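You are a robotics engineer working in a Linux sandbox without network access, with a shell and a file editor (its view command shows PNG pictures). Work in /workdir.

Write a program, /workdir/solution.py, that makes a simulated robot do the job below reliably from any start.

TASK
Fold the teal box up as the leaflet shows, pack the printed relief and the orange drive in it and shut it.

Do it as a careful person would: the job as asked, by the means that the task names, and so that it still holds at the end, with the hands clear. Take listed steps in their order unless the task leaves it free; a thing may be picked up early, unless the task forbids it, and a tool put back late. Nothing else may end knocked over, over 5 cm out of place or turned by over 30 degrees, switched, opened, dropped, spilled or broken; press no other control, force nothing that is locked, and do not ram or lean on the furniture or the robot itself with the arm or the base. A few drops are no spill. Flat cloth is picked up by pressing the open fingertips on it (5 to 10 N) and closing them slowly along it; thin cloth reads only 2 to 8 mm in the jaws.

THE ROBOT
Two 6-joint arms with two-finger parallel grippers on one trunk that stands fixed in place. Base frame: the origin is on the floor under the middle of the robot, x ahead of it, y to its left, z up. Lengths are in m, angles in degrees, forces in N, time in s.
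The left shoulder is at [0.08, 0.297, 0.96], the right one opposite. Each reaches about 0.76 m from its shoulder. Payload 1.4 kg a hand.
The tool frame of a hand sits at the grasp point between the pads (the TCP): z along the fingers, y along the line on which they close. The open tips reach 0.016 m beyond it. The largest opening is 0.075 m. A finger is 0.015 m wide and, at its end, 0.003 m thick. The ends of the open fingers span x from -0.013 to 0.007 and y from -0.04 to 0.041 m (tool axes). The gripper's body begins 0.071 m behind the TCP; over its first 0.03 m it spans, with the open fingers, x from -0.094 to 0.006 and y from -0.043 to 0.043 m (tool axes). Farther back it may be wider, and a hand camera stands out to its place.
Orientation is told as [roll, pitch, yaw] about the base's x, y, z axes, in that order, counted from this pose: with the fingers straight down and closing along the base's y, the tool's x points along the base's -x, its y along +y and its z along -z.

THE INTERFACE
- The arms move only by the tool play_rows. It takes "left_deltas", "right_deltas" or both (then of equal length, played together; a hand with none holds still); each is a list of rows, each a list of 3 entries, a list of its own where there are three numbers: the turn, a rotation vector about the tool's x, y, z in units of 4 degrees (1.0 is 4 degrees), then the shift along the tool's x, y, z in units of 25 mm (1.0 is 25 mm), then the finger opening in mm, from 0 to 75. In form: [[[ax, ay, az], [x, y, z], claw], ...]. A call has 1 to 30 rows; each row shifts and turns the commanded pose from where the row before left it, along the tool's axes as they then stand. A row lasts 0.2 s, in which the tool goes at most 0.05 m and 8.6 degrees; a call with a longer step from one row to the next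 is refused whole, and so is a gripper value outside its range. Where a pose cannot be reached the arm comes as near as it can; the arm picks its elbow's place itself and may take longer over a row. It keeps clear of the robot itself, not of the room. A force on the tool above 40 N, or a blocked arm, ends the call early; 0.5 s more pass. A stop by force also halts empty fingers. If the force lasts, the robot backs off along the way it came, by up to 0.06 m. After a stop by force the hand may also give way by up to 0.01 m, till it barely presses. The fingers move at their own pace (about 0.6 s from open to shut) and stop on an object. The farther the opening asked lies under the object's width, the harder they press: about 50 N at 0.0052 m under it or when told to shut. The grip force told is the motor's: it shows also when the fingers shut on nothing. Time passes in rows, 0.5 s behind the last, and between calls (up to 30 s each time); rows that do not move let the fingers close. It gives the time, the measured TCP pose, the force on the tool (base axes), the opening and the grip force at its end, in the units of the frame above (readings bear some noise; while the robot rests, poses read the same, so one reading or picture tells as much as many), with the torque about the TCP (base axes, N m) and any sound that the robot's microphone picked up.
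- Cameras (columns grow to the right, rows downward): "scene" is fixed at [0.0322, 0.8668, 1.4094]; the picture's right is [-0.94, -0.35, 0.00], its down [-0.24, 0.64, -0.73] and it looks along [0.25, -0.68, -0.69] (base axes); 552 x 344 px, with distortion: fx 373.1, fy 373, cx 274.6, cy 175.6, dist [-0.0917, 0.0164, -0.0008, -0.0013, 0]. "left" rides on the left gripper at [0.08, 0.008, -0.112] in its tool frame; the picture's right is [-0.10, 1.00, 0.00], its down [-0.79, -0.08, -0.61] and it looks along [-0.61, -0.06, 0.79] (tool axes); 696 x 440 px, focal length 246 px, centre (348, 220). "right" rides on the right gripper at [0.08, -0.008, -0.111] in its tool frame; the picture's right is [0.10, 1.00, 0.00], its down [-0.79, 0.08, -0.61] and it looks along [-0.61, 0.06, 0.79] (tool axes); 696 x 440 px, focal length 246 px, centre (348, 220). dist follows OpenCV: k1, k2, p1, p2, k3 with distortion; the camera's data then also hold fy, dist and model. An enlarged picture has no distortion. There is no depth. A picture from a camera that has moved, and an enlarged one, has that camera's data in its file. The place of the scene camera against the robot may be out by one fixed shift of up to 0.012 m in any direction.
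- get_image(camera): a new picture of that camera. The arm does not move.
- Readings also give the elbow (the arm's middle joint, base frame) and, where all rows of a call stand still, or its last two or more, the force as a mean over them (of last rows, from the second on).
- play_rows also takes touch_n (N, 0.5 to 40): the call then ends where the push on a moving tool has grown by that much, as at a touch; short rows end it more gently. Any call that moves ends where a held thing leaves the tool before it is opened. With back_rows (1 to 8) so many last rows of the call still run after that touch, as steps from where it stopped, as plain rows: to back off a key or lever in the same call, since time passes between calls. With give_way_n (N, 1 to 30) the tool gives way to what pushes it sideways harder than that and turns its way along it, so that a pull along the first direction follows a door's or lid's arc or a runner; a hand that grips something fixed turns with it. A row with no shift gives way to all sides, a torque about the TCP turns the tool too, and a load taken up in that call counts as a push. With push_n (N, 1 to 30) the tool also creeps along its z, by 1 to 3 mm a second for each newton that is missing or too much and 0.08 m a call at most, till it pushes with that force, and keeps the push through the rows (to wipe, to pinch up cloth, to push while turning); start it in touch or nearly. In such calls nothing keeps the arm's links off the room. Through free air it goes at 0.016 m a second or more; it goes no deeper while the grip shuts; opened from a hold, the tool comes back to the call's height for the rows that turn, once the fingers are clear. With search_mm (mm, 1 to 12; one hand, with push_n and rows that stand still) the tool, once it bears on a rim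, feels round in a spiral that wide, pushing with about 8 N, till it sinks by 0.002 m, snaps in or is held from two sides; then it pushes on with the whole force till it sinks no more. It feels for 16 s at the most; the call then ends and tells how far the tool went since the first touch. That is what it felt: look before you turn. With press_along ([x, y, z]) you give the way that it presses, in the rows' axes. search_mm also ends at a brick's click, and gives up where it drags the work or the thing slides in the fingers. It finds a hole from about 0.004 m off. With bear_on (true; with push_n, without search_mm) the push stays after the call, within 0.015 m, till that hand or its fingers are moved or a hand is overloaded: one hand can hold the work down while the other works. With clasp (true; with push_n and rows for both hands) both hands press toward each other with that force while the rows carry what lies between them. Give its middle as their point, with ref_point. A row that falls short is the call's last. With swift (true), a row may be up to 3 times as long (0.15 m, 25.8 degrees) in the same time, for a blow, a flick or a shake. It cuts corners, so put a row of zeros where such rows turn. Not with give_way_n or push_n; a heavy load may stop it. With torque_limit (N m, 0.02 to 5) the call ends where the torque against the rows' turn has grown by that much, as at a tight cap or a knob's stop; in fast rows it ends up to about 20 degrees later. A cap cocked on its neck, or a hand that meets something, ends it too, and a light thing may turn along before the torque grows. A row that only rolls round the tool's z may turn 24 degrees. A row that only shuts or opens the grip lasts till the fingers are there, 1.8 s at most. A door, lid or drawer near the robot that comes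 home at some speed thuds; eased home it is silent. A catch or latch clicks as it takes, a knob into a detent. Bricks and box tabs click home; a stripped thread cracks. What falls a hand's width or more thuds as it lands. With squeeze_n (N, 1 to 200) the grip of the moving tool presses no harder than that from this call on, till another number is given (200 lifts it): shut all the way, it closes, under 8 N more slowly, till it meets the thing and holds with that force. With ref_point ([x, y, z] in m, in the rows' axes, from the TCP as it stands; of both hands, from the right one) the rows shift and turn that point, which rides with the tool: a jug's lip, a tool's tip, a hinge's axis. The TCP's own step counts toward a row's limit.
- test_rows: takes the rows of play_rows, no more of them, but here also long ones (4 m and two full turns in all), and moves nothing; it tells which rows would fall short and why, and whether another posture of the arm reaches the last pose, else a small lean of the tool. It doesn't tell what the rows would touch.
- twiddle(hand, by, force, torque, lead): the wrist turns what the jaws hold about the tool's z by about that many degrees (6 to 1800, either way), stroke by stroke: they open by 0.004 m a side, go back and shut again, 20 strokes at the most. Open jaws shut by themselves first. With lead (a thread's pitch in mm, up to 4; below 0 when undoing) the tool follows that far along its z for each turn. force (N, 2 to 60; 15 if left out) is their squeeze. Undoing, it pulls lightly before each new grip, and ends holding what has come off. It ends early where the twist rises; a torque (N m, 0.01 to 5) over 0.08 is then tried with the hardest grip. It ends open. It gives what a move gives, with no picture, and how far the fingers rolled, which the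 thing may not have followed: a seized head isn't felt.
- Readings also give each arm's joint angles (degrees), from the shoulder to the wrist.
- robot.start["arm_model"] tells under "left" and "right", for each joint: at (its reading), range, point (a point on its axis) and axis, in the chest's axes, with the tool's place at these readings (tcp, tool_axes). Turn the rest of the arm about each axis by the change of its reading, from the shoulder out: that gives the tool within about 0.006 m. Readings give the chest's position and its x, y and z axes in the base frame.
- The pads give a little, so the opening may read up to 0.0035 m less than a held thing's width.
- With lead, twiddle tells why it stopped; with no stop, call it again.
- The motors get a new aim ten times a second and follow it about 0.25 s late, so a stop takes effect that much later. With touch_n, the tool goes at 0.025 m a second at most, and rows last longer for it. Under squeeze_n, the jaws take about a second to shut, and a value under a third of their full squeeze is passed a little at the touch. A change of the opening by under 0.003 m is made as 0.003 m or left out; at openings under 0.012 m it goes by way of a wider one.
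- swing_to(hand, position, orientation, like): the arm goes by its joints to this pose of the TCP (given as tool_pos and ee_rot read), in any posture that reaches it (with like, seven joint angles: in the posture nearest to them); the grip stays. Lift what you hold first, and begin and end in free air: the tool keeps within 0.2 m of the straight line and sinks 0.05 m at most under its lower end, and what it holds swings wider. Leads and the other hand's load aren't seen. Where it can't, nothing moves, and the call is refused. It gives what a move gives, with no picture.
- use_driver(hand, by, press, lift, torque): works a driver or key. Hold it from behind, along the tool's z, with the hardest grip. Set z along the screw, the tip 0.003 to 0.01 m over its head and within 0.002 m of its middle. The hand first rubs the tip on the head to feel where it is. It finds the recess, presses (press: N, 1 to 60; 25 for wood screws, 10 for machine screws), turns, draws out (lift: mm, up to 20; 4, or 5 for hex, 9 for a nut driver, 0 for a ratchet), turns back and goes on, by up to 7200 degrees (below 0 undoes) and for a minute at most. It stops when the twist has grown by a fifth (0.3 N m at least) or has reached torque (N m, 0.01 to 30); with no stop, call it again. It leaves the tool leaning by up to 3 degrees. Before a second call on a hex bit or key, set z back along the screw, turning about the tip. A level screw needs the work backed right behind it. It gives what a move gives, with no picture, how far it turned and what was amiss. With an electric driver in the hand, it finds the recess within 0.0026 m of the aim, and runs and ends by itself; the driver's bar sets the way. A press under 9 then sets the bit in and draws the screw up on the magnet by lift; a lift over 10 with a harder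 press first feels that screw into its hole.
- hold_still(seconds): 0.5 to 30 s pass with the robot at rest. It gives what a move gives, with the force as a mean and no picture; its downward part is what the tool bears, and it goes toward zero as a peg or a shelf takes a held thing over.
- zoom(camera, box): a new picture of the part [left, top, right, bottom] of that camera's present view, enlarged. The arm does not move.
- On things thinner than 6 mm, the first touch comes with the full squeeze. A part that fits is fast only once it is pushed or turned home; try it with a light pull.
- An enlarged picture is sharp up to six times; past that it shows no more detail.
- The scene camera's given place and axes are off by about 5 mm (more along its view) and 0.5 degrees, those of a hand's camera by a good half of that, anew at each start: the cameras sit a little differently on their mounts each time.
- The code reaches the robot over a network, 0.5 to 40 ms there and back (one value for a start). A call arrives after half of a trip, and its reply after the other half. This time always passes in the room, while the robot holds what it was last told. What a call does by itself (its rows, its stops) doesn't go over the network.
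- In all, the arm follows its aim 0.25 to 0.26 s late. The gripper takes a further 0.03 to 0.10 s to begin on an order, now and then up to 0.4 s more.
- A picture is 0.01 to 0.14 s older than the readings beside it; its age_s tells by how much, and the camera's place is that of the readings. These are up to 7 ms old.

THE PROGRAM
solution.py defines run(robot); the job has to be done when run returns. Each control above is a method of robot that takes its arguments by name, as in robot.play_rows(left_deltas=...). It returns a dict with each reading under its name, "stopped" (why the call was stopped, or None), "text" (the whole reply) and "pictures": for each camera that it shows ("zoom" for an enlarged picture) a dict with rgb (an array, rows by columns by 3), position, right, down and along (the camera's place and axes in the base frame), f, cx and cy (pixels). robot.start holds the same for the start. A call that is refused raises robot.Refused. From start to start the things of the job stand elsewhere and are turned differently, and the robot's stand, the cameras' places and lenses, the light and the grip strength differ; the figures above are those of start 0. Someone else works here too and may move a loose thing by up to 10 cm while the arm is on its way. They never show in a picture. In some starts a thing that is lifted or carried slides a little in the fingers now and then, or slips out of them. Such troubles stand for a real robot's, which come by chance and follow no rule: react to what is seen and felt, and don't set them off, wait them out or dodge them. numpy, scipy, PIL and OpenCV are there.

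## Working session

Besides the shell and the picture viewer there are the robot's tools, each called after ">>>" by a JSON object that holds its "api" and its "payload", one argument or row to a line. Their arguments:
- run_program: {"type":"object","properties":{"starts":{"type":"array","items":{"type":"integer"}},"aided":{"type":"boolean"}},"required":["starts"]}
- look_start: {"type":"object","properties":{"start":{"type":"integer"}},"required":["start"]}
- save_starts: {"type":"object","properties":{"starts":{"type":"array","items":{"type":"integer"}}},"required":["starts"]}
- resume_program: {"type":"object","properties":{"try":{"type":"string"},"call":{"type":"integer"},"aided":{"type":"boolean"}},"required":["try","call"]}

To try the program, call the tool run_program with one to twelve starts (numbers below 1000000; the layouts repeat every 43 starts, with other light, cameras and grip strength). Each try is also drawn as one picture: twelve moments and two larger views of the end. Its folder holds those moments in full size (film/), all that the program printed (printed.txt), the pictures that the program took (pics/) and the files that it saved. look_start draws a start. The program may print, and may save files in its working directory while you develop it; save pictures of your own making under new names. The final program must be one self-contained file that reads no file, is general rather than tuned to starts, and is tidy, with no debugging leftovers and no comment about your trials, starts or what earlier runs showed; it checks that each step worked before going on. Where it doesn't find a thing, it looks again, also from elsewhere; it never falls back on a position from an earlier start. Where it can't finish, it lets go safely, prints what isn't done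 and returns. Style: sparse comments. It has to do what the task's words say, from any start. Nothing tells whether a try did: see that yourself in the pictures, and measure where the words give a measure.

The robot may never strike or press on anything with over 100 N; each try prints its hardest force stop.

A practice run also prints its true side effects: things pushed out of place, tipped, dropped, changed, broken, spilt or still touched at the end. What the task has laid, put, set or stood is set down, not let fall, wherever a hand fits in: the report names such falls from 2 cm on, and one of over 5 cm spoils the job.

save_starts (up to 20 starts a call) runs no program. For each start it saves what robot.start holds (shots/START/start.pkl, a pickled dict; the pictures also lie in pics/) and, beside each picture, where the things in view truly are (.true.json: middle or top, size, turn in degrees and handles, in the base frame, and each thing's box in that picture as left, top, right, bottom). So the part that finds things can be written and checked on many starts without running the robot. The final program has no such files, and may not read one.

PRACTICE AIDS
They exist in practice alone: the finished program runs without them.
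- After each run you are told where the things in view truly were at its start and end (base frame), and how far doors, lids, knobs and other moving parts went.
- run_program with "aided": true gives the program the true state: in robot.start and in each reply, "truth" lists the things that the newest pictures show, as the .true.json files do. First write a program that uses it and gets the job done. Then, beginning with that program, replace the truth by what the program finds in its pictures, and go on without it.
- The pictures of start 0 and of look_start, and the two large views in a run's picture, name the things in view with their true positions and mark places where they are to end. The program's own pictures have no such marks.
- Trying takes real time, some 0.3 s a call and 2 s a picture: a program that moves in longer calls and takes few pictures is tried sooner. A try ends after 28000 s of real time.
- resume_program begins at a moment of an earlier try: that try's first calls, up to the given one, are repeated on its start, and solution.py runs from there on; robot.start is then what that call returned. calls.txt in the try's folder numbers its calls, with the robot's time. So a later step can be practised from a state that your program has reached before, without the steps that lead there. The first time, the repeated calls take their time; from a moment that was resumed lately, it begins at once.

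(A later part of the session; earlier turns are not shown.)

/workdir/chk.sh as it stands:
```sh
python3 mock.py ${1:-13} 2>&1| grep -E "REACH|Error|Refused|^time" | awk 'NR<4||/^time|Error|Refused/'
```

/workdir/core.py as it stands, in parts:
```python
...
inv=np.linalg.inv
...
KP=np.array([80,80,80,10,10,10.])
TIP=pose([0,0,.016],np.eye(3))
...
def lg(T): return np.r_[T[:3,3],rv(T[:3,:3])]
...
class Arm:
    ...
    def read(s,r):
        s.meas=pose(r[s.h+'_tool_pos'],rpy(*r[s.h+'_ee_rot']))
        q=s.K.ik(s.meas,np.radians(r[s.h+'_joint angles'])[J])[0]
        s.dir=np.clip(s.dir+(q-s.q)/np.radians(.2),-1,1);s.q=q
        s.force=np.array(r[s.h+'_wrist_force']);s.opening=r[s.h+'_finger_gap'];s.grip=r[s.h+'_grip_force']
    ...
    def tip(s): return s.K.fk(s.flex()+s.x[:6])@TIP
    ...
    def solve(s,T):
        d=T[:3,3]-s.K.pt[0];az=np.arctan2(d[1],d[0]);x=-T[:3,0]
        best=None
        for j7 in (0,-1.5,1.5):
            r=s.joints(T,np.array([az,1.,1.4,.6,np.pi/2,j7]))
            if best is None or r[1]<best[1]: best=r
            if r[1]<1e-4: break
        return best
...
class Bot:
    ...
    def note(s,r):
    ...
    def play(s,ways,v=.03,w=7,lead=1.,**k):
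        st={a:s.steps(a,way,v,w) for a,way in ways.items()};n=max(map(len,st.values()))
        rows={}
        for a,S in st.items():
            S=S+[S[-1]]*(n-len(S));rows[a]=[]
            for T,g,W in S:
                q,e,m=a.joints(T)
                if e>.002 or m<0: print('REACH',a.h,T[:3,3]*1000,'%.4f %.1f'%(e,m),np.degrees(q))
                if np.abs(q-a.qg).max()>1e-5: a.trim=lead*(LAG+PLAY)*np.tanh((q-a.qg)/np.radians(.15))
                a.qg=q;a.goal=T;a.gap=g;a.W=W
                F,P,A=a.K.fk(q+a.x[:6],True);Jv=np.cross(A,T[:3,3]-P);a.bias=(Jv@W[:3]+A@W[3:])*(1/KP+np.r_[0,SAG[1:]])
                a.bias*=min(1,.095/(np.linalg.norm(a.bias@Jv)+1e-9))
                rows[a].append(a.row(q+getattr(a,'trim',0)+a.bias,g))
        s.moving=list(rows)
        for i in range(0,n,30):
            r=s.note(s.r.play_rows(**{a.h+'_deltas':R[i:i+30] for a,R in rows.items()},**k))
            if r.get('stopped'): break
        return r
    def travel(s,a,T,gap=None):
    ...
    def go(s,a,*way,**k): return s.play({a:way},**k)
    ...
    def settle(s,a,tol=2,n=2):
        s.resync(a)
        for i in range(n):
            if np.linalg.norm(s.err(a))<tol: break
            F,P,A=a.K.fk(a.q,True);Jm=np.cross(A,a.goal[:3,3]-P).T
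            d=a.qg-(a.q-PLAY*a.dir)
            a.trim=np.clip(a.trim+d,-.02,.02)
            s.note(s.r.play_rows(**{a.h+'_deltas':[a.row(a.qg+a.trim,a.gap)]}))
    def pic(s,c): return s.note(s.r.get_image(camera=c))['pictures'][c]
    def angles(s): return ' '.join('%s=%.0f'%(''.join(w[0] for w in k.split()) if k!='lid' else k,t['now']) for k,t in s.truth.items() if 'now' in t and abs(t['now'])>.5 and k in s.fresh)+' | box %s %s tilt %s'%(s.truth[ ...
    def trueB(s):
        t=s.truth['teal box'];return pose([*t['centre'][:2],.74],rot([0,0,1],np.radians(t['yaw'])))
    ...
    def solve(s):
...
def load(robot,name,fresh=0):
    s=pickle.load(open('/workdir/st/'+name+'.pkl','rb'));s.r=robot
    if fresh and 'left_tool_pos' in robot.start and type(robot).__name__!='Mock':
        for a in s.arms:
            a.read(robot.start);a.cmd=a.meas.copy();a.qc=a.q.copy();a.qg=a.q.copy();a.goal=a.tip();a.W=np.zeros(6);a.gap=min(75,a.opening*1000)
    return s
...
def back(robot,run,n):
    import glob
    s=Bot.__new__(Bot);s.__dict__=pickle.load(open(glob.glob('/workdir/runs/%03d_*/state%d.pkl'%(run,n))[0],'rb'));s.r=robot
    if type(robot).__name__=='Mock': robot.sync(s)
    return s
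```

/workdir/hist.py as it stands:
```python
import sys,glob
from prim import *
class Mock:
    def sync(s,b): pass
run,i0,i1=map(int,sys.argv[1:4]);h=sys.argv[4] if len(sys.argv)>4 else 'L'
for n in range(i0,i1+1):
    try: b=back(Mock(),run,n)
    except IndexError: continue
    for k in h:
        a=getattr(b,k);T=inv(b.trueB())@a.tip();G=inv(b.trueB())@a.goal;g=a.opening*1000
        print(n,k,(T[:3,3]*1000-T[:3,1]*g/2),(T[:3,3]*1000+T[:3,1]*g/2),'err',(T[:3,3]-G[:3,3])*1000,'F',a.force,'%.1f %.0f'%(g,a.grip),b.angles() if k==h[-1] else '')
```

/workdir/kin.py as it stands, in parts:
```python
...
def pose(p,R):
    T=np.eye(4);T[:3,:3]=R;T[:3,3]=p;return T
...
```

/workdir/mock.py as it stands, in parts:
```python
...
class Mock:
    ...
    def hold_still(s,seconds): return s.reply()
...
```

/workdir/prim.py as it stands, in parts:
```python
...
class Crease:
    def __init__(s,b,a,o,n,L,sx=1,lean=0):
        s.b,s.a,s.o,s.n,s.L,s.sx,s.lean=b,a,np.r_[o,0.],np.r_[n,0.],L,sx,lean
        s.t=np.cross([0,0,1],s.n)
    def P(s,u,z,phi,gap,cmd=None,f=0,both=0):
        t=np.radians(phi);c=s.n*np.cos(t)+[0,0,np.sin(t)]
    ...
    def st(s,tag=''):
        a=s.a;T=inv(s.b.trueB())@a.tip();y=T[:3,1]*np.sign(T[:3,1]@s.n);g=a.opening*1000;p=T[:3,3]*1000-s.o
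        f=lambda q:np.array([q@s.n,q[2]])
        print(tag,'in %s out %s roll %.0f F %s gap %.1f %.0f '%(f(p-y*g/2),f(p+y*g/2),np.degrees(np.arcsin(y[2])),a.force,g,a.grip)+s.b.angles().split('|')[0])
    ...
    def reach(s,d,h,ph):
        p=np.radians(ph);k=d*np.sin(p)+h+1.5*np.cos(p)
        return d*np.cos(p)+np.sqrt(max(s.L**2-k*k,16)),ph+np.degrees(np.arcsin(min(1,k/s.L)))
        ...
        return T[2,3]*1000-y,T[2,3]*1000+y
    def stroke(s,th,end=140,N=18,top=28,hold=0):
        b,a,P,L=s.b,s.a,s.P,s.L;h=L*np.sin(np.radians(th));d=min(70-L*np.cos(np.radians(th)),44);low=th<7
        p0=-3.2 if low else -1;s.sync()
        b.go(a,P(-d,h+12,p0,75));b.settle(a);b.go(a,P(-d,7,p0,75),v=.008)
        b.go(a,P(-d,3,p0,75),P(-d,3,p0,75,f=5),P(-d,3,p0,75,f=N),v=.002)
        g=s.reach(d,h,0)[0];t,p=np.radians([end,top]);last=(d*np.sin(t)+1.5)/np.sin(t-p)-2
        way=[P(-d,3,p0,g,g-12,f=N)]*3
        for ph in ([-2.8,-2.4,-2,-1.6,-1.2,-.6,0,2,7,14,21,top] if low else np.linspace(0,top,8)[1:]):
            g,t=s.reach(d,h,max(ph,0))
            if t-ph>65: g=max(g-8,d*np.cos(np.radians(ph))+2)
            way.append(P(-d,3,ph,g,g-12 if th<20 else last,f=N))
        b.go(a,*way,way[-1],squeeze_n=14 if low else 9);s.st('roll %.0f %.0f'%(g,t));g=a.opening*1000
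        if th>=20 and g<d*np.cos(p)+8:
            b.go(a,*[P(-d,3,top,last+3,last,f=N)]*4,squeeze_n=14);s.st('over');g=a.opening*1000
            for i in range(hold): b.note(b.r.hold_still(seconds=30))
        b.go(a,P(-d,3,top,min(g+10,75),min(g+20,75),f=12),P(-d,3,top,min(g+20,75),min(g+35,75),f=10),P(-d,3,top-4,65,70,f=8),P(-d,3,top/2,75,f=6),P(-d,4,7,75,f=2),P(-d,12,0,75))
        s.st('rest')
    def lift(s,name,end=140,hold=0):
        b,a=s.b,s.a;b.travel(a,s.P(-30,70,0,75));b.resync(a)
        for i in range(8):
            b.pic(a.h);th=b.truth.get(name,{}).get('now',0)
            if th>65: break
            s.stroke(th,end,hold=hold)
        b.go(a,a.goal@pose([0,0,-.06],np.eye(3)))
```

View /workdir/runs/039_start13/film.png

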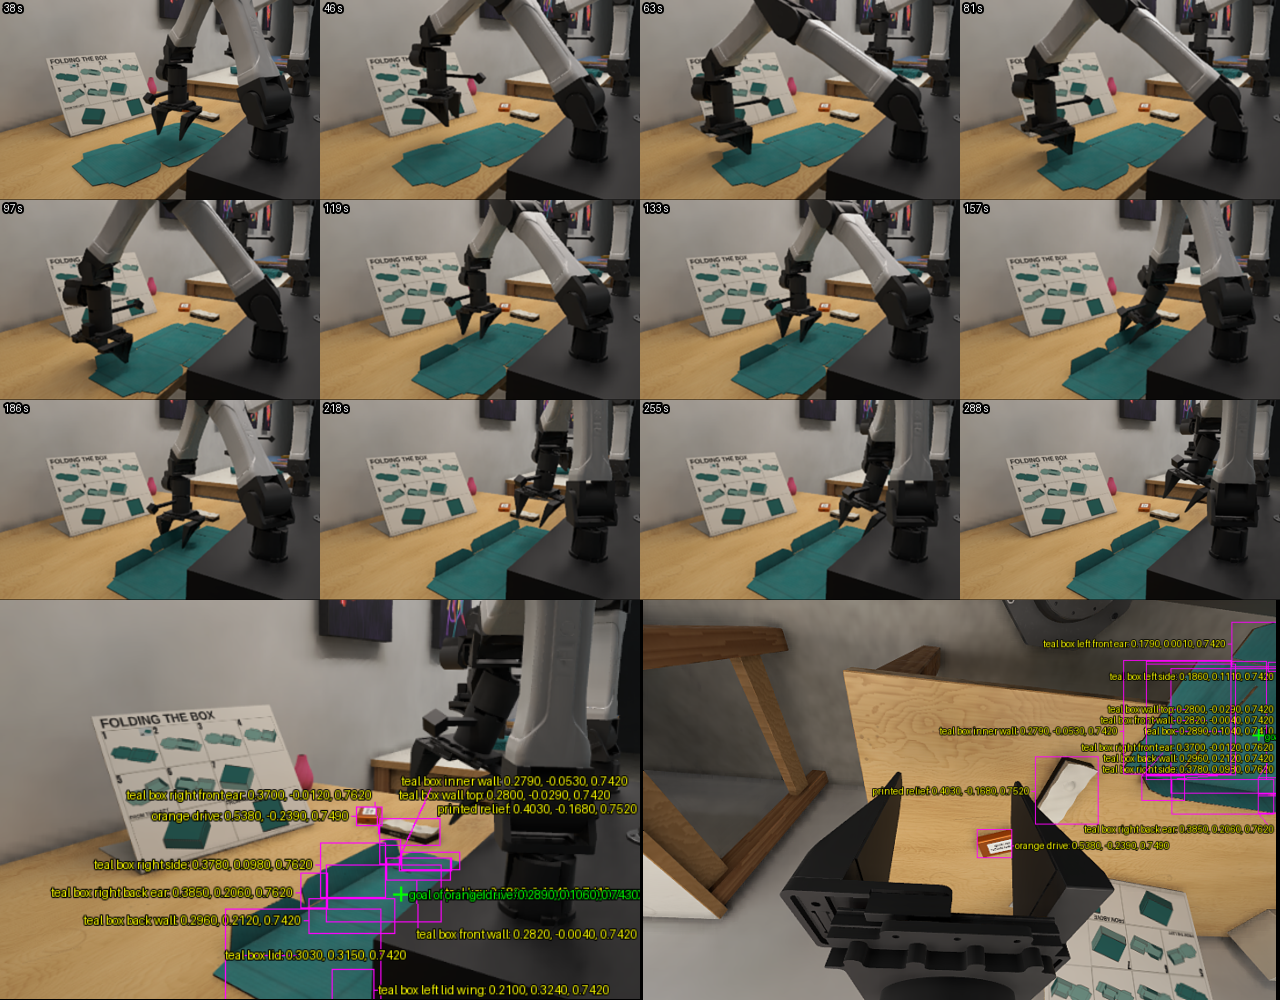

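```bash
cd /workdir; cat > /tmp/e.py <<'E'
import sys,glob;sys.path.insert(0,'/workdir')
from prim import *
class Mock:
    def sync(s,b): pass
for run,ns in ((39,range(36,72)),(33,(79,80)),(37,(45,))):
  for n in ns:
    b=back(Mock(),run,n);a=b.L
    if a.force[2]<6: continue
    F,P,A=a.K.fk(a.q,True);T=F@TIP;Jm=np.vstack([np.cross(A,T[:3,3]-P).T,A.T])
    W=np.linalg.solve(Jm.T,KP*(a.qc-a.q));d=lg(inv(a.meas)@a.cmd)
    print(n,'off %.0f'%(np.linalg.norm(d[:3])*1000),'Wq',W,'read',a.force,'dq',np.degrees(a.qc-a.q),'bias',np.degrees(a.bias),'q',np.degrees(a.q)[1:5])
E
python3 /tmp/e.py
```

```text
37 off 55 Wq [  1.4   0.4 -19.   -0.2  -0.2  -0. ] read [-3.6  1.1 18.9] dq [-0.1  5.5  2.3 -6.   2.6  0.3] bias [ 0.   5.5  2.4 -6.9  2.8  0.2] q [58.5 69.6 54.3 92.4]
38 off 82 Wq [  4.7   3.6 -14.9  -0.8   1.1  -0.7] read [ 4.2 -0.4  8.9] dq [-0.5  4.5  2.   8.1  3.8 -2.1] bias [ 0.   5.   3.1  6.5  5.7 -2.1] q [ 35.8 118.2  -0.3  81.4]
45 off 55 Wq [ -3.1   0.5 -19.   -0.2  -1.4   0.1] read [-3.8  1.4 17.6] dq [-0.2  5.4  2.6 -6.2  2.4  0.3] bias [ 0.   5.5  2.4 -6.9  2.8  0.2] q [58.8 68.8 54.7 92.6]
46 off 83 Wq [  2.5   4.3 -14.7  -0.9   0.6  -0.8] read [ 2.6 -0.1 10. ] dq [-0.8  4.4  2.2  8.1  3.2 -2.5] bias [ 0.   4.9  3.1  6.6  5.7 -2.1] q [ 36.  118.   -0.3  82. ]
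53 off 52 Wq [  3.1   0.4 -19.2  -0.3   0.2  -0.2] read [ 0.6  0.  18.7] dq [ 0.   5.4  2.1 -5.3  2.5 -0.1] bias [ 0.   5.4  2.5 -5.9  3.1  0. ] q [53.9 78.2 48.6 92. ]
54 off 93 Wq [ -5.6   1.5 -13.8  -0.2  -1.1   0. ] read [ 3.1 -0.6  8.4] dq [-0.6  4.   3.4  8.9  4.3 -2.5] bias [ 0.   4.8  3.   7.3  6.1 -2.1] q [ 34.3 122.2  -3.8  81.1]
61 off 48 Wq [ -2.   -0.  -19.3  -0.1  -1.2   0. ] read [ 1.7  1.1 18.3] dq [-0.   5.   2.5 -5.3  2.5  0. ] bias [ 0.   5.1  2.3 -5.8  3.3  0. ] q [49.7 86.2 44.7 92.2]
62 off 85 Wq [  0.2   2.4 -13.9  -0.5   0.3  -0.5] read [ 2.6 -1.6 11.8] dq [-0.3  3.9  2.4  9.4  3.6 -2.7] bias [ 0.   4.6  3.   7.7  6.  -2.1] q [ 31.1 129.2  -7.2  82.8]
63 off 93 Wq [ -3.    3.6 -14.   -0.6  -0.3  -0.5] read [ 3.8 -1.3 13.6] dq [-0.7  4.   2.9 10.1  3.9 -3.3] bias [ 0.   4.5  2.9  8.2  6.2 -2. ] q [ 30.9 130.8  -9.4  82.4]
70 off 40 Wq [ -1.    0.9 -19.4  -0.2  -0.9  -0. ] read [-1.   0.4 16.8] dq [-0.2  4.5  2.2 -5.1  3.  -0.2] bias [ 0.   4.5  2.1 -5.5  3.8  0. ] q [ 41.6 101.8  37.3  92.1]
71 off 84 Wq [ -3.    2.4 -12.4  -0.4  -0.2  -0.2] read [4.2 0.5 9.5] dq [-0.5  3.2  2.6  9.9  4.  -2.2] bias [ 0.   4.3  2.9  8.9  5.8 -2.2] q [ 25.1 141.4 -13.4  84.8]
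79 off 94 Wq [-12.3  -1.3 -19.4   0.4  -3.4   0.7] read [ 0.3  0.7 21.1] dq [-0.2  5.1  4.6  4.4  6.2 -2.4] bias [ 0.   6.6  3.9  4.8  6.7 -2. ] q [ 38.8 109.   14.2  83.8]
80 off 116 Wq [-13.2  -1.  -16.4   0.5  -2.8   0.9] read [ 0.2  1.8 22.1] dq [-0.5  4.7  4.9  9.8  7.3 -3.1] bias [ 0.   6.5  4.1 10.   7.9 -3. ] q [ 35.4 121.3  -3.6  79.4]
45 off 83 Wq [ -1.3   0.2 -13.9  -0.   -0.3  -0.1] read [ 3.1 -0.2 13.3] dq [-0.   4.1  2.7  7.5  4.7 -2.4] bias [ 0.   5.   3.1  6.5  5.8 -2.1] q [ 35.8 118.1   0.2  80.5]
```

```bash
cd /workdir
python3 - <<'E'
s=open('core.py').read()
s=s.replace("min(1,.095/","min(1,.103/")
open('core.py','w').write(s)
s=open('prim.py').read()
i=s.index('    def stroke(');j=s.index('    def lift(')
s=s[:i]+'''    def anchor(s,d):
        T=inv(s.b.B)@s.a.tip();y=T[:3,1]*np.sign(T[:3,1]@s.n)
        p=T[:3,3]*1000-y*s.a.opening*500;s.o=p+s.n*d-[0,0,3]
    def stroke(s,th,end=140,N=22,top=28,hold=0,S=6):
        b,a,P,L=s.b,s.a,s.P,s.L;h=L*np.sin(np.radians(th));d=min(70-L*np.cos(np.radians(th)),44);low=th<2.5
        p0=-3.2 if th<7 else -1;s.sync();o=s.o.copy()
        b.go(a,P(-d,h+12,p0,75));b.settle(a);b.go(a,P(-d,7,p0,75),v=.008)
        g=s.reach(d,h,0)[0];t,p=np.radians([end,top]);last=(d*np.sin(t)+1.5)/np.sin(t-p)-2
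        b.go(a,P(-d,3,p0,75),P(-d,3,p0,75,f=5),P(-d,3,p0,75,f=N),*[P(-d,3,p0,g,g-12,f=N)]*3,v=.002,squeeze_n=14 if th<7 else S)
        s.anchor(d);s.st('sq')
        for part in ([[-2.8,-2.4,-2,-1.6,-1.2,-.6,0,2,7,14,21,top]] if low else ([[-2.5,-1.8,-1,0,2,6,10]] if th<7 else [[2,6,10]])+[[13,16,19],[22,25,top,top]]):
            way=[]
            for ph in part:
                g,t=s.reach(d,h,max(ph,0))
                if t-ph>65: g=max(g-8,d*np.cos(np.radians(ph))+2)
                g=min(g,a.opening*1000)
                way.append(P(-d,3,ph,g,g-12 if th<20 else last,f=N))
            b.go(a,*way,squeeze_n=14 if low else 10 if part[0]<0 else S);s.anchor(d);s.st('roll %.0f %.0f'%(g,t))
        g=a.opening*1000
        if th>=20 and g<d*np.cos(p)+8:
            b.go(a,*[P(-d,3,top,x,last,f=N) for x in np.linspace(g,last+2,5)],squeeze_n=14);s.st('over');g=a.opening*1000
            for i in range(hold): b.note(b.r.hold_still(seconds=30))
        b.go(a,P(-d,3,top,min(g+10,75),min(g+20,75),f=12),P(-d,3,top,min(g+20,75),min(g+35,75),f=10),P(-d,3,top-4,65,70,f=8),P(-d,3,top/2,75,f=6),P(-d,4,7,75,f=2),P(-d,12,0,75))
        s.st('rest');s.o=o;print(b.angles().split('|')[1])
'''+s[j:]
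s=s.replace("p=T[:3,3]*1000-s.o\n","p=T[:3,3]*1000-s.o0\n").replace("        s.t=np.cross([0,0,1],s.n)\n","        s.t=np.cross([0,0,1],s.n);s.o0=s.o.copy()\n").replace("if th>65: break","if th>(65 if end<150 else 85): break")
open('prim.py','w').write(s)
E
cat > solution.py <<'E'
import sys; sys.path.insert(0,'/workdir')
from prim import *
def run(robot):
    b=load(robot,'drag13',1);b.n=29;a=b.L;b.go(a,a.goal@pose([0,0,-.06],np.eye(3)))
    b.pic("scene");b.B=b.trueB()
    Crease(b,a,[81.5,50],[1,0],41.8,sx=1).lift('right side')
    Crease(b,a,[77.1,220],[1,0],33.5,sx=-1).lift('right lid wing',175)
E
sh chk.sh
```

```text
time 186.99999999999844
```

>>> {"api": "resume_program", "payload": {
  "try": "runs/017_start13",
  "call": 29,
  "aided": true
}}

```text
start 13: the program ran to its end; ended at 253 s after 154 calls; force stops 1, the hardest at 40 N; side effects: none; picture: runs/040_start13/film.png
truly, at the start (base frame, m): teal box middle [0.419, 0.055, 0.741], turned -10.0 degrees; printed relief middle [0.403, -0.168, 0.752], turned 171.0 degrees; teal box inside top [0.419, 0.056, 0.743], turned -10.0 degrees; orange drive middle [0.538, -0.239, 0.749], turned 114.0 degrees; teal box left side middle [0.317, 0.073, 0.741], turned to 0.0 degrees (shut 90.0, open 0.0); teal box left back ear middle [0.337, 0.179, 0.741], turned to 0.0 degrees (shut 90.0, open 0.0); teal box left front ear middle [0.298, -0.035, 0.741], turned to -0.0 degrees (shut 90.0, open 0.0); teal box back wall middle [0.438, 0.161, 0.741], turned to -0.0 degrees (shut 90.0, open 0.0); teal box front wall middle [0.399, -0.052, 0.741], turned to -0.0 degrees (shut 90.0, open 0.0); teal box wall top middle [0.395, -0.076, 0.741], turned to 0.0 degrees (shut 90.0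, open 0.0); teal box inner wall middle [0.39, -0.1, 0.741], turned to 0.0 degrees (shut 90.0, open 0.0); teal box right side middle [0.52, 0.036, 0.741], turned to 0.0 degrees (shut 90.0, open 0.0); teal box left lid wing middle [0.365, 0.282, 0.741], turned to 0.0 degrees (shut 90.0, open 0.0); teal box right back ear middle [0.539, 0.142, 0.741], turned to 0.0 degrees (shut 90.0, open 0.0); teal box lid middle [0.457, 0.262, 0.741], turned to 0.0 degrees (shut 90.0, open 0.0); teal box right front ear middle [0.5, -0.072, 0.741], turned to -0.0 degrees (shut 90.0, open 0.0)
truly, at the end (base frame, m): teal box middle [0.263, 0.13, 0.742], turned -11.0 degrees; printed relief middle [0.403, -0.168, 0.752], turned 171.0 degrees; teal box inside top [0.263, 0.132, 0.743], turned -11.0 degrees; orange drive middle [0.538, -0.239, 0.749], turned 114.0 degrees; teal box right lid wing middle [0.393, 0.323, 0.75], turned to 30.3 degrees (shut 90.0, open 0.0); teal box lid middle [0.303, 0.337, 0.741], turned to 0.0 degrees (shut 90.0, open 0.0); teal box right back ear middle [0.37, 0.219, 0.762], turned to -1.2 degrees (shut 90.0, open 0.0); teal box lid flap middle [0.322, 0.434, 0.742], turned to 0.4 degrees (shut 90.0, open 0.0); teal box back wall middle [0.284, 0.236, 0.742], turned to -0.0 degrees (shut 90.0, open 0.0); teal box left lid wing middle [0.212, 0.358, 0.742], turned to 0.2 degrees (shut 90.0, open 0.0); teal box right side middle [0.349, 0.113, 0.762], turned to 73.1 degrees (shut 90.0, open 0.0); teal box right front ear middle [0.329, 0.005, 0.762], turned to -1.1 degrees (shut 90.0, open 0.0); teal box front wall middle [0.243, 0.024, 0.742], turned to 0.1 degrees (shut 90.0, open 0.0); teal box wall top middle [0.238, -0.001, 0.742], turned to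 -0.0 degrees (shut 90.0, open 0.0); teal box inner wall middle [0.233, -0.025, 0.742], turned to -0.0 degrees (shut 90.0, open 0.0); leaflet middle [0.749, 0.064, 0.873], turned -100.0 degrees
truly, parts that move: teal box left side turns from 90 (shut) to 0 (open) degrees: 0 at the start, 0 to 0.4 on the way, 0.3 at the end; teal box left back ear turns from 90 (shut) to 0 (open) degrees: 0 at the start, 0 to 0.4 on the way, 0.2 at the end; teal box left front ear turns from 90 (shut) to 0 (open) degrees: -0 at the start, -0 to -0 on the way, 0 at the end; teal box back wall turns from 90 (shut) to 0 (open) degrees: -0 at the start, -0.2 to 0.3 on the way, -0 at the end; teal box front wall turns from 90 (shut) to 0 (open) degrees: -0 at the start, -0 to 0.4 on the way, 0.1 at the end; teal box wall top turns from 90 (shut) to 0 (open) degrees: 0 at the start, 0 to 0 on the way, -0 at the end; teal box inner wall turns from 90 (shut) to 0 (open) degrees: 0 at the start, 0 to 0 on the way, -0 at the end; teal box right side turns from 90 (shut) to 0 (open) degrees: 0 at the start, 0 to 135 on the way, 73.1 at the end
  4.7] roll -2 F [-0.5  0.2 -0.2] gap 74.7 0 rs=73 rbe=-1 rfe=-1 rlw=14 
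 box [0.267, 0.131, 0.742] -15.0 tilt 0
sq in [-34.4   2.7] out [31.5  2.3] roll -0 F [-1.1  1.2 24.6] gap 65.9 4 rs=73 rbe=-1 rfe=-1 
roll 66 39 in [-35.9   1.9] out [18.   9.7] roll 8 F [-0.4 -0.1 25.4] gap 54.5 0 rs=73 rbe=-1 rfe=-1 rlw=8 
roll 54 59 in [-35.7   2.1] out [ 6.1 15.6] roll 18 F [ 0.7 -1.6 24.6] gap 43.9 0 rs=73 rbe=-1 rfe=-1 rlw=8 
roll 44 82 in [-35.9   2. ] out [-6.9 16.6] roll 27 F [ 0.1 -1.8 22.4] gap 32.5 0 rs=73 rbe=-1 rfe=-1 rlw=8 
rest in [-39.9   5.5] out [35.1  3.3] roll -2 F [-0.7  0.5 -0.4] gap 75.0 0 rs=73 rbe=-1 rfe=-1 rlw=8 
 box [0.266, 0.13, 0.742] -14.0 tilt 0
sq in [-35.5   2.8] out [38.3  0.7] roll -2 F [ 0.9 -1.6 23.3] gap 73.9 7 rs=73 rbe=-1 rfe=-1 rlw=10 
roll 67 32 in [-35.8   2.4] out [33.8 14.7] roll 10 F [ 2.  -1.4 23.9] gap 70.7 10 rs=73 rbe=-1 rfe=-1 rlw=32 
roll 63 52 in [-36.    2.2] out [26.5 23.7] roll 19 F [ 1.4 -0.1 24.2] gap 66.1 6 rs=73 rbe=-1 rfe=-1 rlw=50 
roll 56 73 in [-36.1   2.2] out [ 4.  22.6] roll 27 F [ 1.   0.8 20.8] gap 45.0 0 rs=73 rbe=-1 rfe=-1 rlw=23 
rest in [-41.5   7.3] out [33.5  5.3] roll -2 F [-1.4  1.   0.1] gap 75.0 0 rs=73 rbe=-1 rfe=-1 rlw=23 
 box [0.264, 0.13, 0.742] -13.0 tilt 0
sq in [-32.6   2.8] out [37.1  2.5] roll -0 F [ 0.3 -0.8 23. ] gap 69.7 6 rs=73 rbe=-1 rfe=-1 
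roll 64 49 in [-34.2   2.1] out [19.4 10.9] roll 9 F [ 1.2  0.2 23.8] gap 54.3 0 rs=73 rbe=-1 rfe=-1 rlw=11 
roll 54 73 in [-33.   2.] out [-4.8 10.8] roll 17 F [-1.2  2.  24.2] gap 29.6 0 rs=73 rbe=-1 rfe=-1 rlw=11 
roll 30 105 in [-37.8   2. ] out [-33.4   4.1] roll 25 F [ 1.1 -0.2 19.8] gap 4.9 0 rs=73 rbe=-1 rfe=-1 rlw=11 
over in [-37.5   2. ] out [-33.4   4.2] roll 27 F [ 0.6 -1.2 21.4] gap 4.7 0 rs=73 rbe=-1 rfe=-1 rlw=11 
rest in [-39.6   6. ] out [35.3  3.9] roll -2 F [-2.3  0.1  0.9] gap 74.9 0 rs=73 rbe=-1 rfe=-1 rlw=11 
 box [0.265, 0.13, 0.742] -12.0 tilt 0
sq in [-37.7   2.8] out [36.6  0.5] roll -2 F [ 2.7 -0.9 24.5] gap 74.3 7 rs=73 rbe=-1 rfe=-1 rlw=12 
roll 67 35 in [-34.    2.6] out [32.3 14.9] roll 11 F [-0.3 -1.4 21.7] gap 67.4 10 rs=73 rbe=-1 rfe=-1 rlw=36 
roll 62 55 in [-33.6   2.5] out [26.  22.6] roll 19 F [ 1.9 -1.7 20.7] gap 62.9 8 rs=73 rbe=-1 rfe=-1 rlw=51 
roll 55 77 in [-32.7   2.5] out [17.2 29.3] roll 28 F [ 2.7 -3.2 18.6] gap 56.6 6 rs=73 rbe=-1 rfe=-1 rlw=65 
rest in [-43.    6.3] out [31.7  3.8] roll -2 F [-2.7 -0.4  0.4] gap 74.7 0 rs=73 rbe=-1 rfe=-1 rlw=30 
 box [0.263, 0.13, 0.742] -11.0 tilt 0
```

```bash
cd /workdir; cut -c1-125 runs/040_start13/printed.txt | head -44
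```

```text
sq in [-23.3   4.1] out [43.9  1.8] roll -2 F [-0.4  0.2 19.7] gap 67.3 16  
roll 64 48 in [-22.3   4.4] out [23.  27.9] roll 27 F [ 1.4 -1.5 12.2] gap 51.1 0 rs=8 
rest in [-21.5  15.5] out [53.5 15.9] roll 0 F [-1.2  0.8  0.2] gap 75.0 0 rs=8 
 box [0.383, 0.108, 0.741] -14.0 tilt 0
sq in [-26.5   4. ] out [43.6  3.6] roll -0 F [-0.5 -0.8 21.3] gap 70.1 7 rs=9 
roll 68 27 in [-23.5   4.5] out [41.3 16.4] roll 10 F [ 1.7  0.8 19.7] gap 65.9 7 rs=23 
roll 66 42 in [-18.2   4.4] out [37.8 23.8] roll 19 F [ 1.1 -0.3 16.3] gap 59.3 9 rs=34 
roll 59 57 in [-15.3   4.2] out [25.6 25.3] roll 27 F [ 2.6  0.7 12.1] gap 46.0 0 rs=16 
rest in [-14.5  17. ] out [60.5 17.4] roll 0 F [-3.3  1.   1.5] gap 75.0 0 rs=16 
 box [0.379, 0.108, 0.741] -14.0 tilt 0
sq in [-28.8   4.1] out [41.8  3.8] roll -0 F [-0.8  0.1 21.6] gap 70.7 10 rs=17 
roll 67 36 in [-25.2   4.4] out [40.  16.6] roll 11 F [ 0.6  0.  19.7] gap 66.3 7 rs=34 
roll 63 52 in [-20.5   4.1] out [35.6 23.3] roll 19 F [ 1.4  1.1 19.1] gap 59.3 6 rs=42 
roll 58 68 in [-4.3  4.5] out [36.5 26.1] roll 28 F [ 2.5 -0.9  8.4] gap 46.2 1 rs=36 
rest in [-6.8 16.1] out [68.2 16.1] roll 0 F [-0.1 -0.6 -0.3] gap 75.0 0 rs=20 
 box [0.364, 0.11, 0.741] -14.0 tilt 0
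sq in [-29.1   3.9] out [41.2  3.8] roll -0 F [-1.5  0.2 20.9] gap 70.3 7 rs=23 
roll 66 41 in [-26.1   4.2] out [37.1 16.2] roll 11 F [ 0.8  0.8 18.9] gap 64.4 10 rs=41 
roll 62 58 in [-25.2   3.9] out [31.4 22.9] roll 19 F [ 1.3  0.3 19.3] gap 59.7 5 rs=54 
roll 56 75 in [-5.9  4.9] out [35.  26.6] roll 28 F [ 2.8 -0.9  8.8] gap 46.4 1 rs=48 
rest in [-1.1 16.7] out [73.8 16.8] roll 0 F [-2.8  1.7  0.6] gap 74.9 0 rs=26 
 box [0.343, 0.115, 0.741] -15.0 tilt 0
sq in [-29.8   4.3] out [39.7  3.8] roll -0 F [ 0.3 -1.2 21. ] gap 69.5 6 rs=27 
roll 65 48 in [-26.1   4.4] out [36.1 16. ] roll 11 F [ 0.5  0.8 21.3] gap 63.3 8 rs=44 
roll 59 66 in [-24.6   3.7] out [28.9 21.8] roll 19 F [ 2.  -0.2 18.7] gap 56.4 7 rs=57 
roll 52 85 in [-9.6  4.2] out [28.8 24.7] roll 28 F [ 4.7 -0.5  9. ] gap 43.5 2 rs=61 
rest in [-4.  15.7] out [71. 16.] roll 0 F [-2.   0.9  0.6] gap 75.0 0 rs=31 
 box [0.324, 0.119, 0.741] -15.0 tilt 0
sq in [-31.4   4.3] out [38.5  3.8] roll -0 F [ 0.5 -0.3 21.2] gap 69.9 6 rs=32 
roll 64 54 in [-27.3   4.3] out [34.6 15.4] roll 10 F [ 0.3  0.  19.7] gap 62.9 6 rs=50 
roll 57 73 in [-25.5   3.6] out [27.1 21.6] roll 19 F [ 1.4  1.2 19.9] gap 55.7 5 rs=62 
roll 38 96 in [-10.3   3.3] out [27.3 24.1] roll 29 F [ 3.3 -0.8 13.6] gap 42.9 1 rs=65 
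rest in [-4.7 15.3] out [70.2 15.2] roll -0 F [-1.4  0.   0.2] gap 74.9 0 rs=34 
 box [0.303, 0.122, 0.741] -16.0 tilt 0
sq in [-32.9   4.2] out [36.6  4. ] roll -0 F [ 0.4  0.  20.9] gap 69.5 9 rs=36 
roll 63 58 in [-30.1   4.2] out [31.4 15.5] roll 10 F [ 0.3  0.5 20.3] gap 62.5 7 rs=55 
roll 54 79 in [-29.3   4. ] out [22.8 21.7] roll 19 F [ 1.7  0.2 17.1] gap 55.1 4 rs=69 
STOP stopped in row 4 (left hand): the arm was blocked (hand on something outside); the commanded pose is now the measured on
roll 33 108 in [6.8 8.7] out [35.1 25.5] roll 31 F [-0.8  0.5  1.9] gap 32.9 1 rs=42 
over in [ 8.9 10.2] out [34.4 24.2] roll 29 F [ 2.3 -0.1 18.4] gap 29.1 13 rs=40 
rest in [-5.4  9.4] out [69.4  4.8] roll -4 F [-1.7  0.4 -0.6] gap 75.0 0 rs=33 
 box [0.276, 0.129, 0.741] -15.0 tilt 0
sq in [-34.5   3.5] out [30.2  0.7] roll -3 F [-0.2 -0.5 26.4] gap 64.8 6 rs=44 
roll 63 56 in [-33.7   3.7] out [ 8. 10.] roll 9 F [-0.8 -1.9 22.9] gap 42.2 2 rs=88 
```

```bash
cd /workdir; cat > solution.py <<'E'
import sys; sys.path.insert(0,'/workdir')
from prim import *
def run(robot):
    b=load(robot,'drag13',1);b.n=29;a=b.L;b.go(a,a.goal@pose([0,0,-.06],np.eye(3)))
    b.pic("scene");b.B=b.trueB()
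    c=Crease(b,a,[40,50],[1,0],41.8,sx=1);P=c.P;b.travel(a,P(-30,50,0,60));b.go(a,P(-30,10,2,60));print(np.degrees(a.qc-a.q))
    b.go(a,P(-30,3,2,60),P(-30,3,2,60,f=5),v=.003)
    for ph,f in ((2,18),(10,18),(19,18),(24,18),(28,18),(28,12),(28,18),(19,18),(10,18),(2,18)):
        r=b.go(a,*[P(-30,3,ph,60,f=f)]*3,w=3)
        F,Q,A=a.K.fk(a.q,True);Jm=np.vstack([np.cross(A,F[:3,3]-Q).T,A.T])
        np.set_printoptions(precision=2)
        print(ph,f,'tau',-Jm.T@np.r_[a.force,r['left_torque']],'Kdq',KP*(a.qc-a.q),'want',KP*a.bias);np.set_printoptions(precision=1);c.st()
    b.go(a,P(-30,30,0,60))
E
sh chk.sh
```

```text
time 19.699999999999978
```

>>> {"api": "resume_program", "payload": {
  "try": "runs/017_start13",
  "call": 29,
  "aided": true
}}

```text
start 13: the program ran to its end; ended at 59 s after 16 calls; force stops 0; side effects: none; picture: runs/041_start13/film.png
truly, at the start (base frame, m): teal box middle [0.419, 0.055, 0.741], turned -10.0 degrees; printed relief middle [0.403, -0.168, 0.752], turned 171.0 degrees; teal box inside top [0.419, 0.056, 0.743], turned -10.0 degrees; orange drive middle [0.538, -0.239, 0.749], turned 114.0 degrees; teal box left side middle [0.317, 0.073, 0.741], turned to 0.0 degrees (shut 90.0, open 0.0); teal box left back ear middle [0.337, 0.179, 0.741], turned to 0.0 degrees (shut 90.0, open 0.0); teal box left front ear middle [0.298, -0.035, 0.741], turned to -0.0 degrees (shut 90.0, open 0.0); teal box back wall middle [0.438, 0.161, 0.741], turned to -0.0 degrees (shut 90.0, open 0.0); teal box front wall middle [0.399, -0.052, 0.741], turned to -0.0 degrees (shut 90.0, open 0.0); teal box wall top middle [0.395, -0.076, 0.741], turned to 0.0 degrees (shut 90.0, open 0.0); teal box inner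 wall middle [0.39, -0.1, 0.741], turned to 0.0 degrees (shut 90.0, open 0.0); teal box right side middle [0.52, 0.036, 0.741], turned to 0.0 degrees (shut 90.0, open 0.0); teal box left lid wing middle [0.365, 0.282, 0.741], turned to 0.0 degrees (shut 90.0, open 0.0); teal box right back ear middle [0.539, 0.142, 0.741], turned to 0.0 degrees (shut 90.0, open 0.0); teal box lid middle [0.457, 0.262, 0.741], turned to 0.0 degrees (shut 90.0, open 0.0); teal box right front ear middle [0.5, -0.072, 0.741], turned to -0.0 degrees (shut 90.0, open 0.0)
truly, at the end (base frame, m): teal box middle [0.38, 0.109, 0.741], turned -14.0 degrees; printed relief middle [0.403, -0.168, 0.752], turned 171.0 degrees; teal box inside top [0.381, 0.111, 0.743], turned -14.0 degrees; orange drive middle [0.538, -0.239, 0.749], turned 114.0 degrees; teal box back wall middle [0.407, 0.214, 0.742], turned to 0.0 degrees (shut 90.0, open 0.0); teal box right back ear middle [0.506, 0.188, 0.742], turned to 0.1 degrees (shut 90.0, open 0.0); teal box right side middle [0.48, 0.084, 0.742], turned to 0.1 degrees (shut 90.0, open 0.0); teal box left back ear middle [0.307, 0.239, 0.742], turned to 0.1 degrees (shut 90.0, open 0.0); teal box left side middle [0.28, 0.134, 0.742], turned to 0.1 degrees (shut 90.0, open 0.0); teal box lid middle [0.432, 0.314, 0.742], turned to -0.0 degrees (shut 90.0, open 0.0); teal box right lid wing middle [0.523, 0.294, 0.742], turned to 0.0 degrees (shut 90.0, open 0.0); teal box front wall middle [0.354, 0.004, 0.742], turned to 0.1 degrees (shut 90.0, open 0.0); teal box right front ear middle [0.453, -0.023, 0.742], turned to -0.0 degrees (shut 90.0, open 0.0); teal box wall top middle [0.348, -0.02, 0.742], turned to 0.0 degrees (shut 90.0, open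 0.0); teal box left lid wing middle [0.342, 0.34, 0.742], turned to 0.0 degrees (shut 90.0, open 0.0); teal box inner wall middle [0.342, -0.044, 0.742], turned to 0.0 degrees (shut 90.0, open 0.0)
truly, parts that move: teal box left side turns from 90 (shut) to 0 (open) degrees: 0 at the start, 0 to 0.1 on the way, 0.1 at the end; teal box left back ear turns from 90 (shut) to 0 (open) degrees: 0 at the start, 0 to 0.1 on the way, 0.1 at the end; teal box left front ear turns from 90 (shut) to 0 (open) degrees: -0 at the start, -0 to -0 on the way, -0 at the end; teal box back wall turns from 90 (shut) to 0 (open) degrees: -0 at the start, -0 to 0.1 on the way, 0 at the end; teal box front wall turns from 90 (shut) to 0 (open) degrees: -0 at the start, -0 to 0.1 on the way, 0.1 at the end; teal box wall top turns from 90 (shut) to 0 (open) degrees: 0 at the start, 0 to 0 on the way, 0 at the end; teal box inner wall turns from 90 (shut) to 0 (open) degrees: 0 at the start, 0 to 0 on the way, 0 at the end; teal box right side turns from 90 (shut) to 0 (open) degrees: 0 at the start, 0 to 0.1 on the way, 0.1 at the end
[-0.1  1.  -0.2 -0.4  0.  -0.1]
2 18 tau [ 0.12  6.87  3.8  -0.23 -0.81  0.12] Kdq [-0.15  6.79  3.6  -0.66 -0.64  0.  ] want [ 0.    6.86  3.43 -0.6  -0.7   0.04]
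 in [-29.8   3.9] out [30.1  5.9] roll 2 F [ 1.8 -0.4 18.8] gap 59.9 0  
10 18 tau [ 0.07  5.59  2.92 -0.11 -0.71  0.11] Kdq [ 0.15  6.31  3.6   0.04 -0.64  0.16] want [ 0.    6.85  3.83  0.04 -0.81  0.15]
 in [-29.6   4.1] out [29.2 14.7] roll 10 F [-0.1  0.2 16.5] gap 59.7 0  
19 18 tau [-0.09  5.97  3.68  0.7  -0.75  0.25] Kdq [ 0.37  6.23  4.41  0.63 -0.68  0.3 ] want [ 0.    6.83  4.2   0.74 -0.92  0.28]
 in [-29.1   4.5] out [27.2 23.8] roll 19 F [ 0.4 -0.4 17.2] gap 59.5 0  
24 18 tau [-0.05  6.03  3.98  1.18 -0.83  0.33] Kdq [-0.21  6.18  4.25  1.03 -0.91  0.3 ] want [ 0.    6.81  4.35  1.12 -0.98  0.34]
 in [-29.6   4.5] out [24.5 28.9] roll 24 F [ 0.8 -0.4 17.1] gap 59.3 0  
28 18 tau [-0.05  6.    4.06  1.41 -0.88  0.37] Kdq [ 0.03  6.23  4.47  1.25 -0.83  0.34] want [ 0.    6.8   4.43  1.41 -1.02  0.39]
 in [-30.3   4.1] out [22.1 31.8] roll 28 F [ 0.9 -0.5 17.1] gap 59.3 0  
28 12 tau [ 0.43  3.26  2.96  1.25 -0.61  0.31] Kdq [-0.19  4.07  3.2   0.82 -0.56  0.22] want [ 0.    4.53  2.95  0.94 -0.68  0.26]
 in [-29.8   4.3] out [22.8 32.2] roll 28 F [ 3.4 -0.1  7.7] gap 59.5 0  
28 18 tau [ 0.27  5.9   3.94  1.41 -1.    0.36] Kdq [-0.09  6.2   4.15  1.35 -0.88  0.35] want [ 0.    6.8   4.43  1.41 -1.02  0.39]
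 in [-29.8   4.2] out [22.5 32.2] roll 28 F [ 1.1  0.3 16.8] gap 59.3 0  
19 18 tau [-0.07  6.25  3.92  0.83 -0.87  0.29] Kdq [-0.52  7.05  3.63  0.69 -0.9   0.2 ] want [ 0.    6.83  4.2   0.74 -0.92  0.28]
 in [-29.6   4.8] out [26.6 24.2] roll 19 F [ 0.6 -0.4 17.7] gap 59.5 0  
10 18 tau [-0.57  6.58  3.25 -0.22 -0.57  0.01] Kdq [-0.55  7.06  2.86  0.12 -0.82  0.09] want [ 0.    6.85  3.83  0.04 -0.81  0.15]
 in [-29.5   3.9] out [29.4 14.6] roll 10 F [-1.7 -1.1 19.6] gap 59.9 0  
2 18 tau [-0.15  5.29  2.13 -0.84 -0.51 -0.06] Kdq [-0.66  7.09  2.46 -0.51 -0.75 -0.03] want [ 0.    6.86  3.43 -0.6  -0.7   0.04]
 in [-30.   4.] out [29.8  6.4] roll 2 F [-1.5  0.1 16. ] gap 59.9 0
```

```bash
cd /workdir; python3 hist.py 40 52 64 | cut -c1-150
```

```text
52 L [52.7 47.   4.1] [123.3  47.    3.8] err [ 2.6 -2.8  1.6] F [-0.8  0.1 21.6] 70.7 10 rs=17 | box [0.38, 0.108, 0.741] -14.0 tilt 0
53 L [56.3 46.1  4.4] [121.5  46.3  16.6] err [ 2.3 -1.   0.6] F [ 0.6  0.  19.7] 66.3 7 rs=34 | box [0.379, 0.108, 0.741] -14.0 tilt 0
54 L [61.  46.5  4.1] [117.1  46.6  23.3] err [-0.1 -0.4 -1.1] F [ 1.4  1.1 19.1] 59.3 6 rs=42 | box [0.376, 0.108, 0.741] -14.0 tilt 0
55 L [77.2 46.7  4.5] [118.   47.   26.1] err [-1.2 -0.6 -2.5] F [ 2.5 -0.9  8.4] 46.2 1 rs=36 | box [0.364, 0.11, 0.741] -14.0 tilt 0
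56 L [74.7 48.1 16.1] [149.7  47.7  16.1] err [-2.4  1.2  2.6] F [-0.1 -0.6 -0.3] 75.0 0 rs=20 | box [0.364, 0.11, 0.741] -14.0 tilt 0
57 L [74.7 48.1 16.1] [149.7  47.7  16.1] err [-2.4  1.2  2.6] F [-0.1 -0.6 -0.3] 75.0 0 rs=20 | box [0.364, 0.11, 0.741] -14.0 tilt 0
58 L [51.4 50.9 29. ] [126.3  50.8  27.9] err [0.7 0.9 2.4] F [ 2.6 -0.9 -0.7] 75.0 0 rs=20 | box [0.364, 0.11, 0.741] -14.0 tilt 0
59 L [50.8 49.5 28. ] [125.8  49.5  26.8] err [ 0.1 -0.5  1.4] F [ 1.5 -1.7 -0.5] 75.0 0 rs=20 | box [0.364, 0.11, 0.741] -14.0 tilt 0
60 L [50.9 49.   9.5] [125.9  48.9   8.1] err [ 0.2 -1.   2.4] F [0.1 0.7 0.2] 75.0 0 rs=20 | box [0.364, 0.11, 0.741] -14.0 tilt 0
61 L [52.4 48.8  3.9] [122.7  48.8   3.8] err [ 2.2 -1.2  1.4] F [-1.5  0.2 20.9] 70.3 7 rs=23 | box [0.364, 0.11, 0.741] -14.0 tilt 0
62 L [55.4 46.5  4.2] [118.6  46.7  16.2] err [ 2.  -2.2  0.6] F [ 0.8  0.8 18.9] 64.4 10 rs=41 | box [0.364, 0.11, 0.741] -14.0 tilt 0
63 L [56.3 46.6  3.9] [112.9  46.7  22.9] err [-0.9 -0.1 -0.9] F [ 1.3  0.3 19.3] 59.7 5 rs=54 | box [0.363, 0.11, 0.741] -14.0 tilt 0
64 L [75.6 45.7  4.9] [116.5  46.7  26.6] err [ 0.4 -1.9 -1.2] F [ 2.8 -0.9  8.8] 46.4 1 rs=48 | box [0.348, 0.114, 0.741] -15.0 tilt 0
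```

```bash
cd /workdir; cat > solution.py <<'E'
import sys; sys.path.insert(0,'/workdir')
from prim import *
def stroke(s,th,Ss,N=24,top=28):
    b,a,P,L=s.b,s.a,s.P,s.L;h=L*np.sin(np.radians(th));d=min(70-L*np.cos(np.radians(th)),44)
    s.sync();o=s.o.copy()
    b.go(a,P(-d,h+12,-1,75));b.settle(a);b.go(a,P(-d,7,-1,75),v=.008)
    g=s.reach(d,h,0)[0];t,p=np.radians([140,top]);last=(d*np.sin(t)+1.5)/np.sin(t-p)-2
    b.go(a,P(-d,3,-1,75),P(-d,3,-1,75,f=5),P(-d,3,-1,75,f=N),*[P(-d,3,-1,g,g-12,f=N)]*3,v=.002,squeeze_n=6)
    s.anchor(d);s.st('sq')
    for S,part in zip(Ss,([2,4,6,8,10],[12,14,16,18,19],[20,21,22,23,24],[25,26,27,28,28])):
        way=[]
        for ph in part:
            g,t=s.reach(d,h,max(ph,0))
            if t-ph>65: g=max(g-8,d*np.cos(np.radians(ph))+2)
            way.append(P(-d,3,ph,g,last,f=N))
        b.go(a,*way,squeeze_n=S);s.st('roll %.0f %.0f'%(g,t))
    g=a.opening*1000
    b.go(a,P(-d,3,top,min(g+10,75),min(g+20,75),f=12),P(-d,3,top,min(g+20,75),min(g+35,75),f=10),P(-d,3,top-4,65,70,f=8),P(-d,3,top/2,75,f=6),P(-d,4,7,75,f=2),P(-d,12,0,75))
    s.st('rest');s.o=o;print(b.angles().split('|')[1])
def run(robot):
    b=back(robot,40,48);a=b.L
    c=Crease(b,a,[81.5,50],[1,0],41.8,sx=1)
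    for Ss in ((4,3,2,1),(4,3,3,3),(3,2,2,2)): stroke(c,b.truth['right side']['now'],Ss)
E
python3 hist.py 40 46 49 | cut -c1-150; sh chk.sh
```

```text
46 L [63.3 46.3  4.4] [119.3  46.3  23.8] err [-0.6 -0.3 -1.1] F [ 1.1 -0.3 16.3] 59.3 9 rs=34 | box [0.38, 0.108, 0.741] -14.0 tilt 0
47 L [66.2 45.3  4.2] [107.1  45.4  25.3] err [-3.8 -1.2 -3.6] F [ 2.6  0.7 12.1] 46.0 0 rs=16 | box [0.379, 0.108, 0.741] -14.0 tilt 0
48 L [67.  44.2 17. ] [142.   44.   17.4] err [ 0.8 -1.2  4. ] F [-3.3  1.   1.5] 75.0 0 rs=16 | box [0.379, 0.108, 0.741] -14.0 tilt 0
49 L [67.  44.2 17. ] [142.   44.   17.4] err [ 0.8 -1.2  4. ] F [-3.3  1.   1.5] 75.0 0 rs=16 | box [0.379, 0.108, 0.741] -14.0 tilt 0
time 41.70000000000004
```

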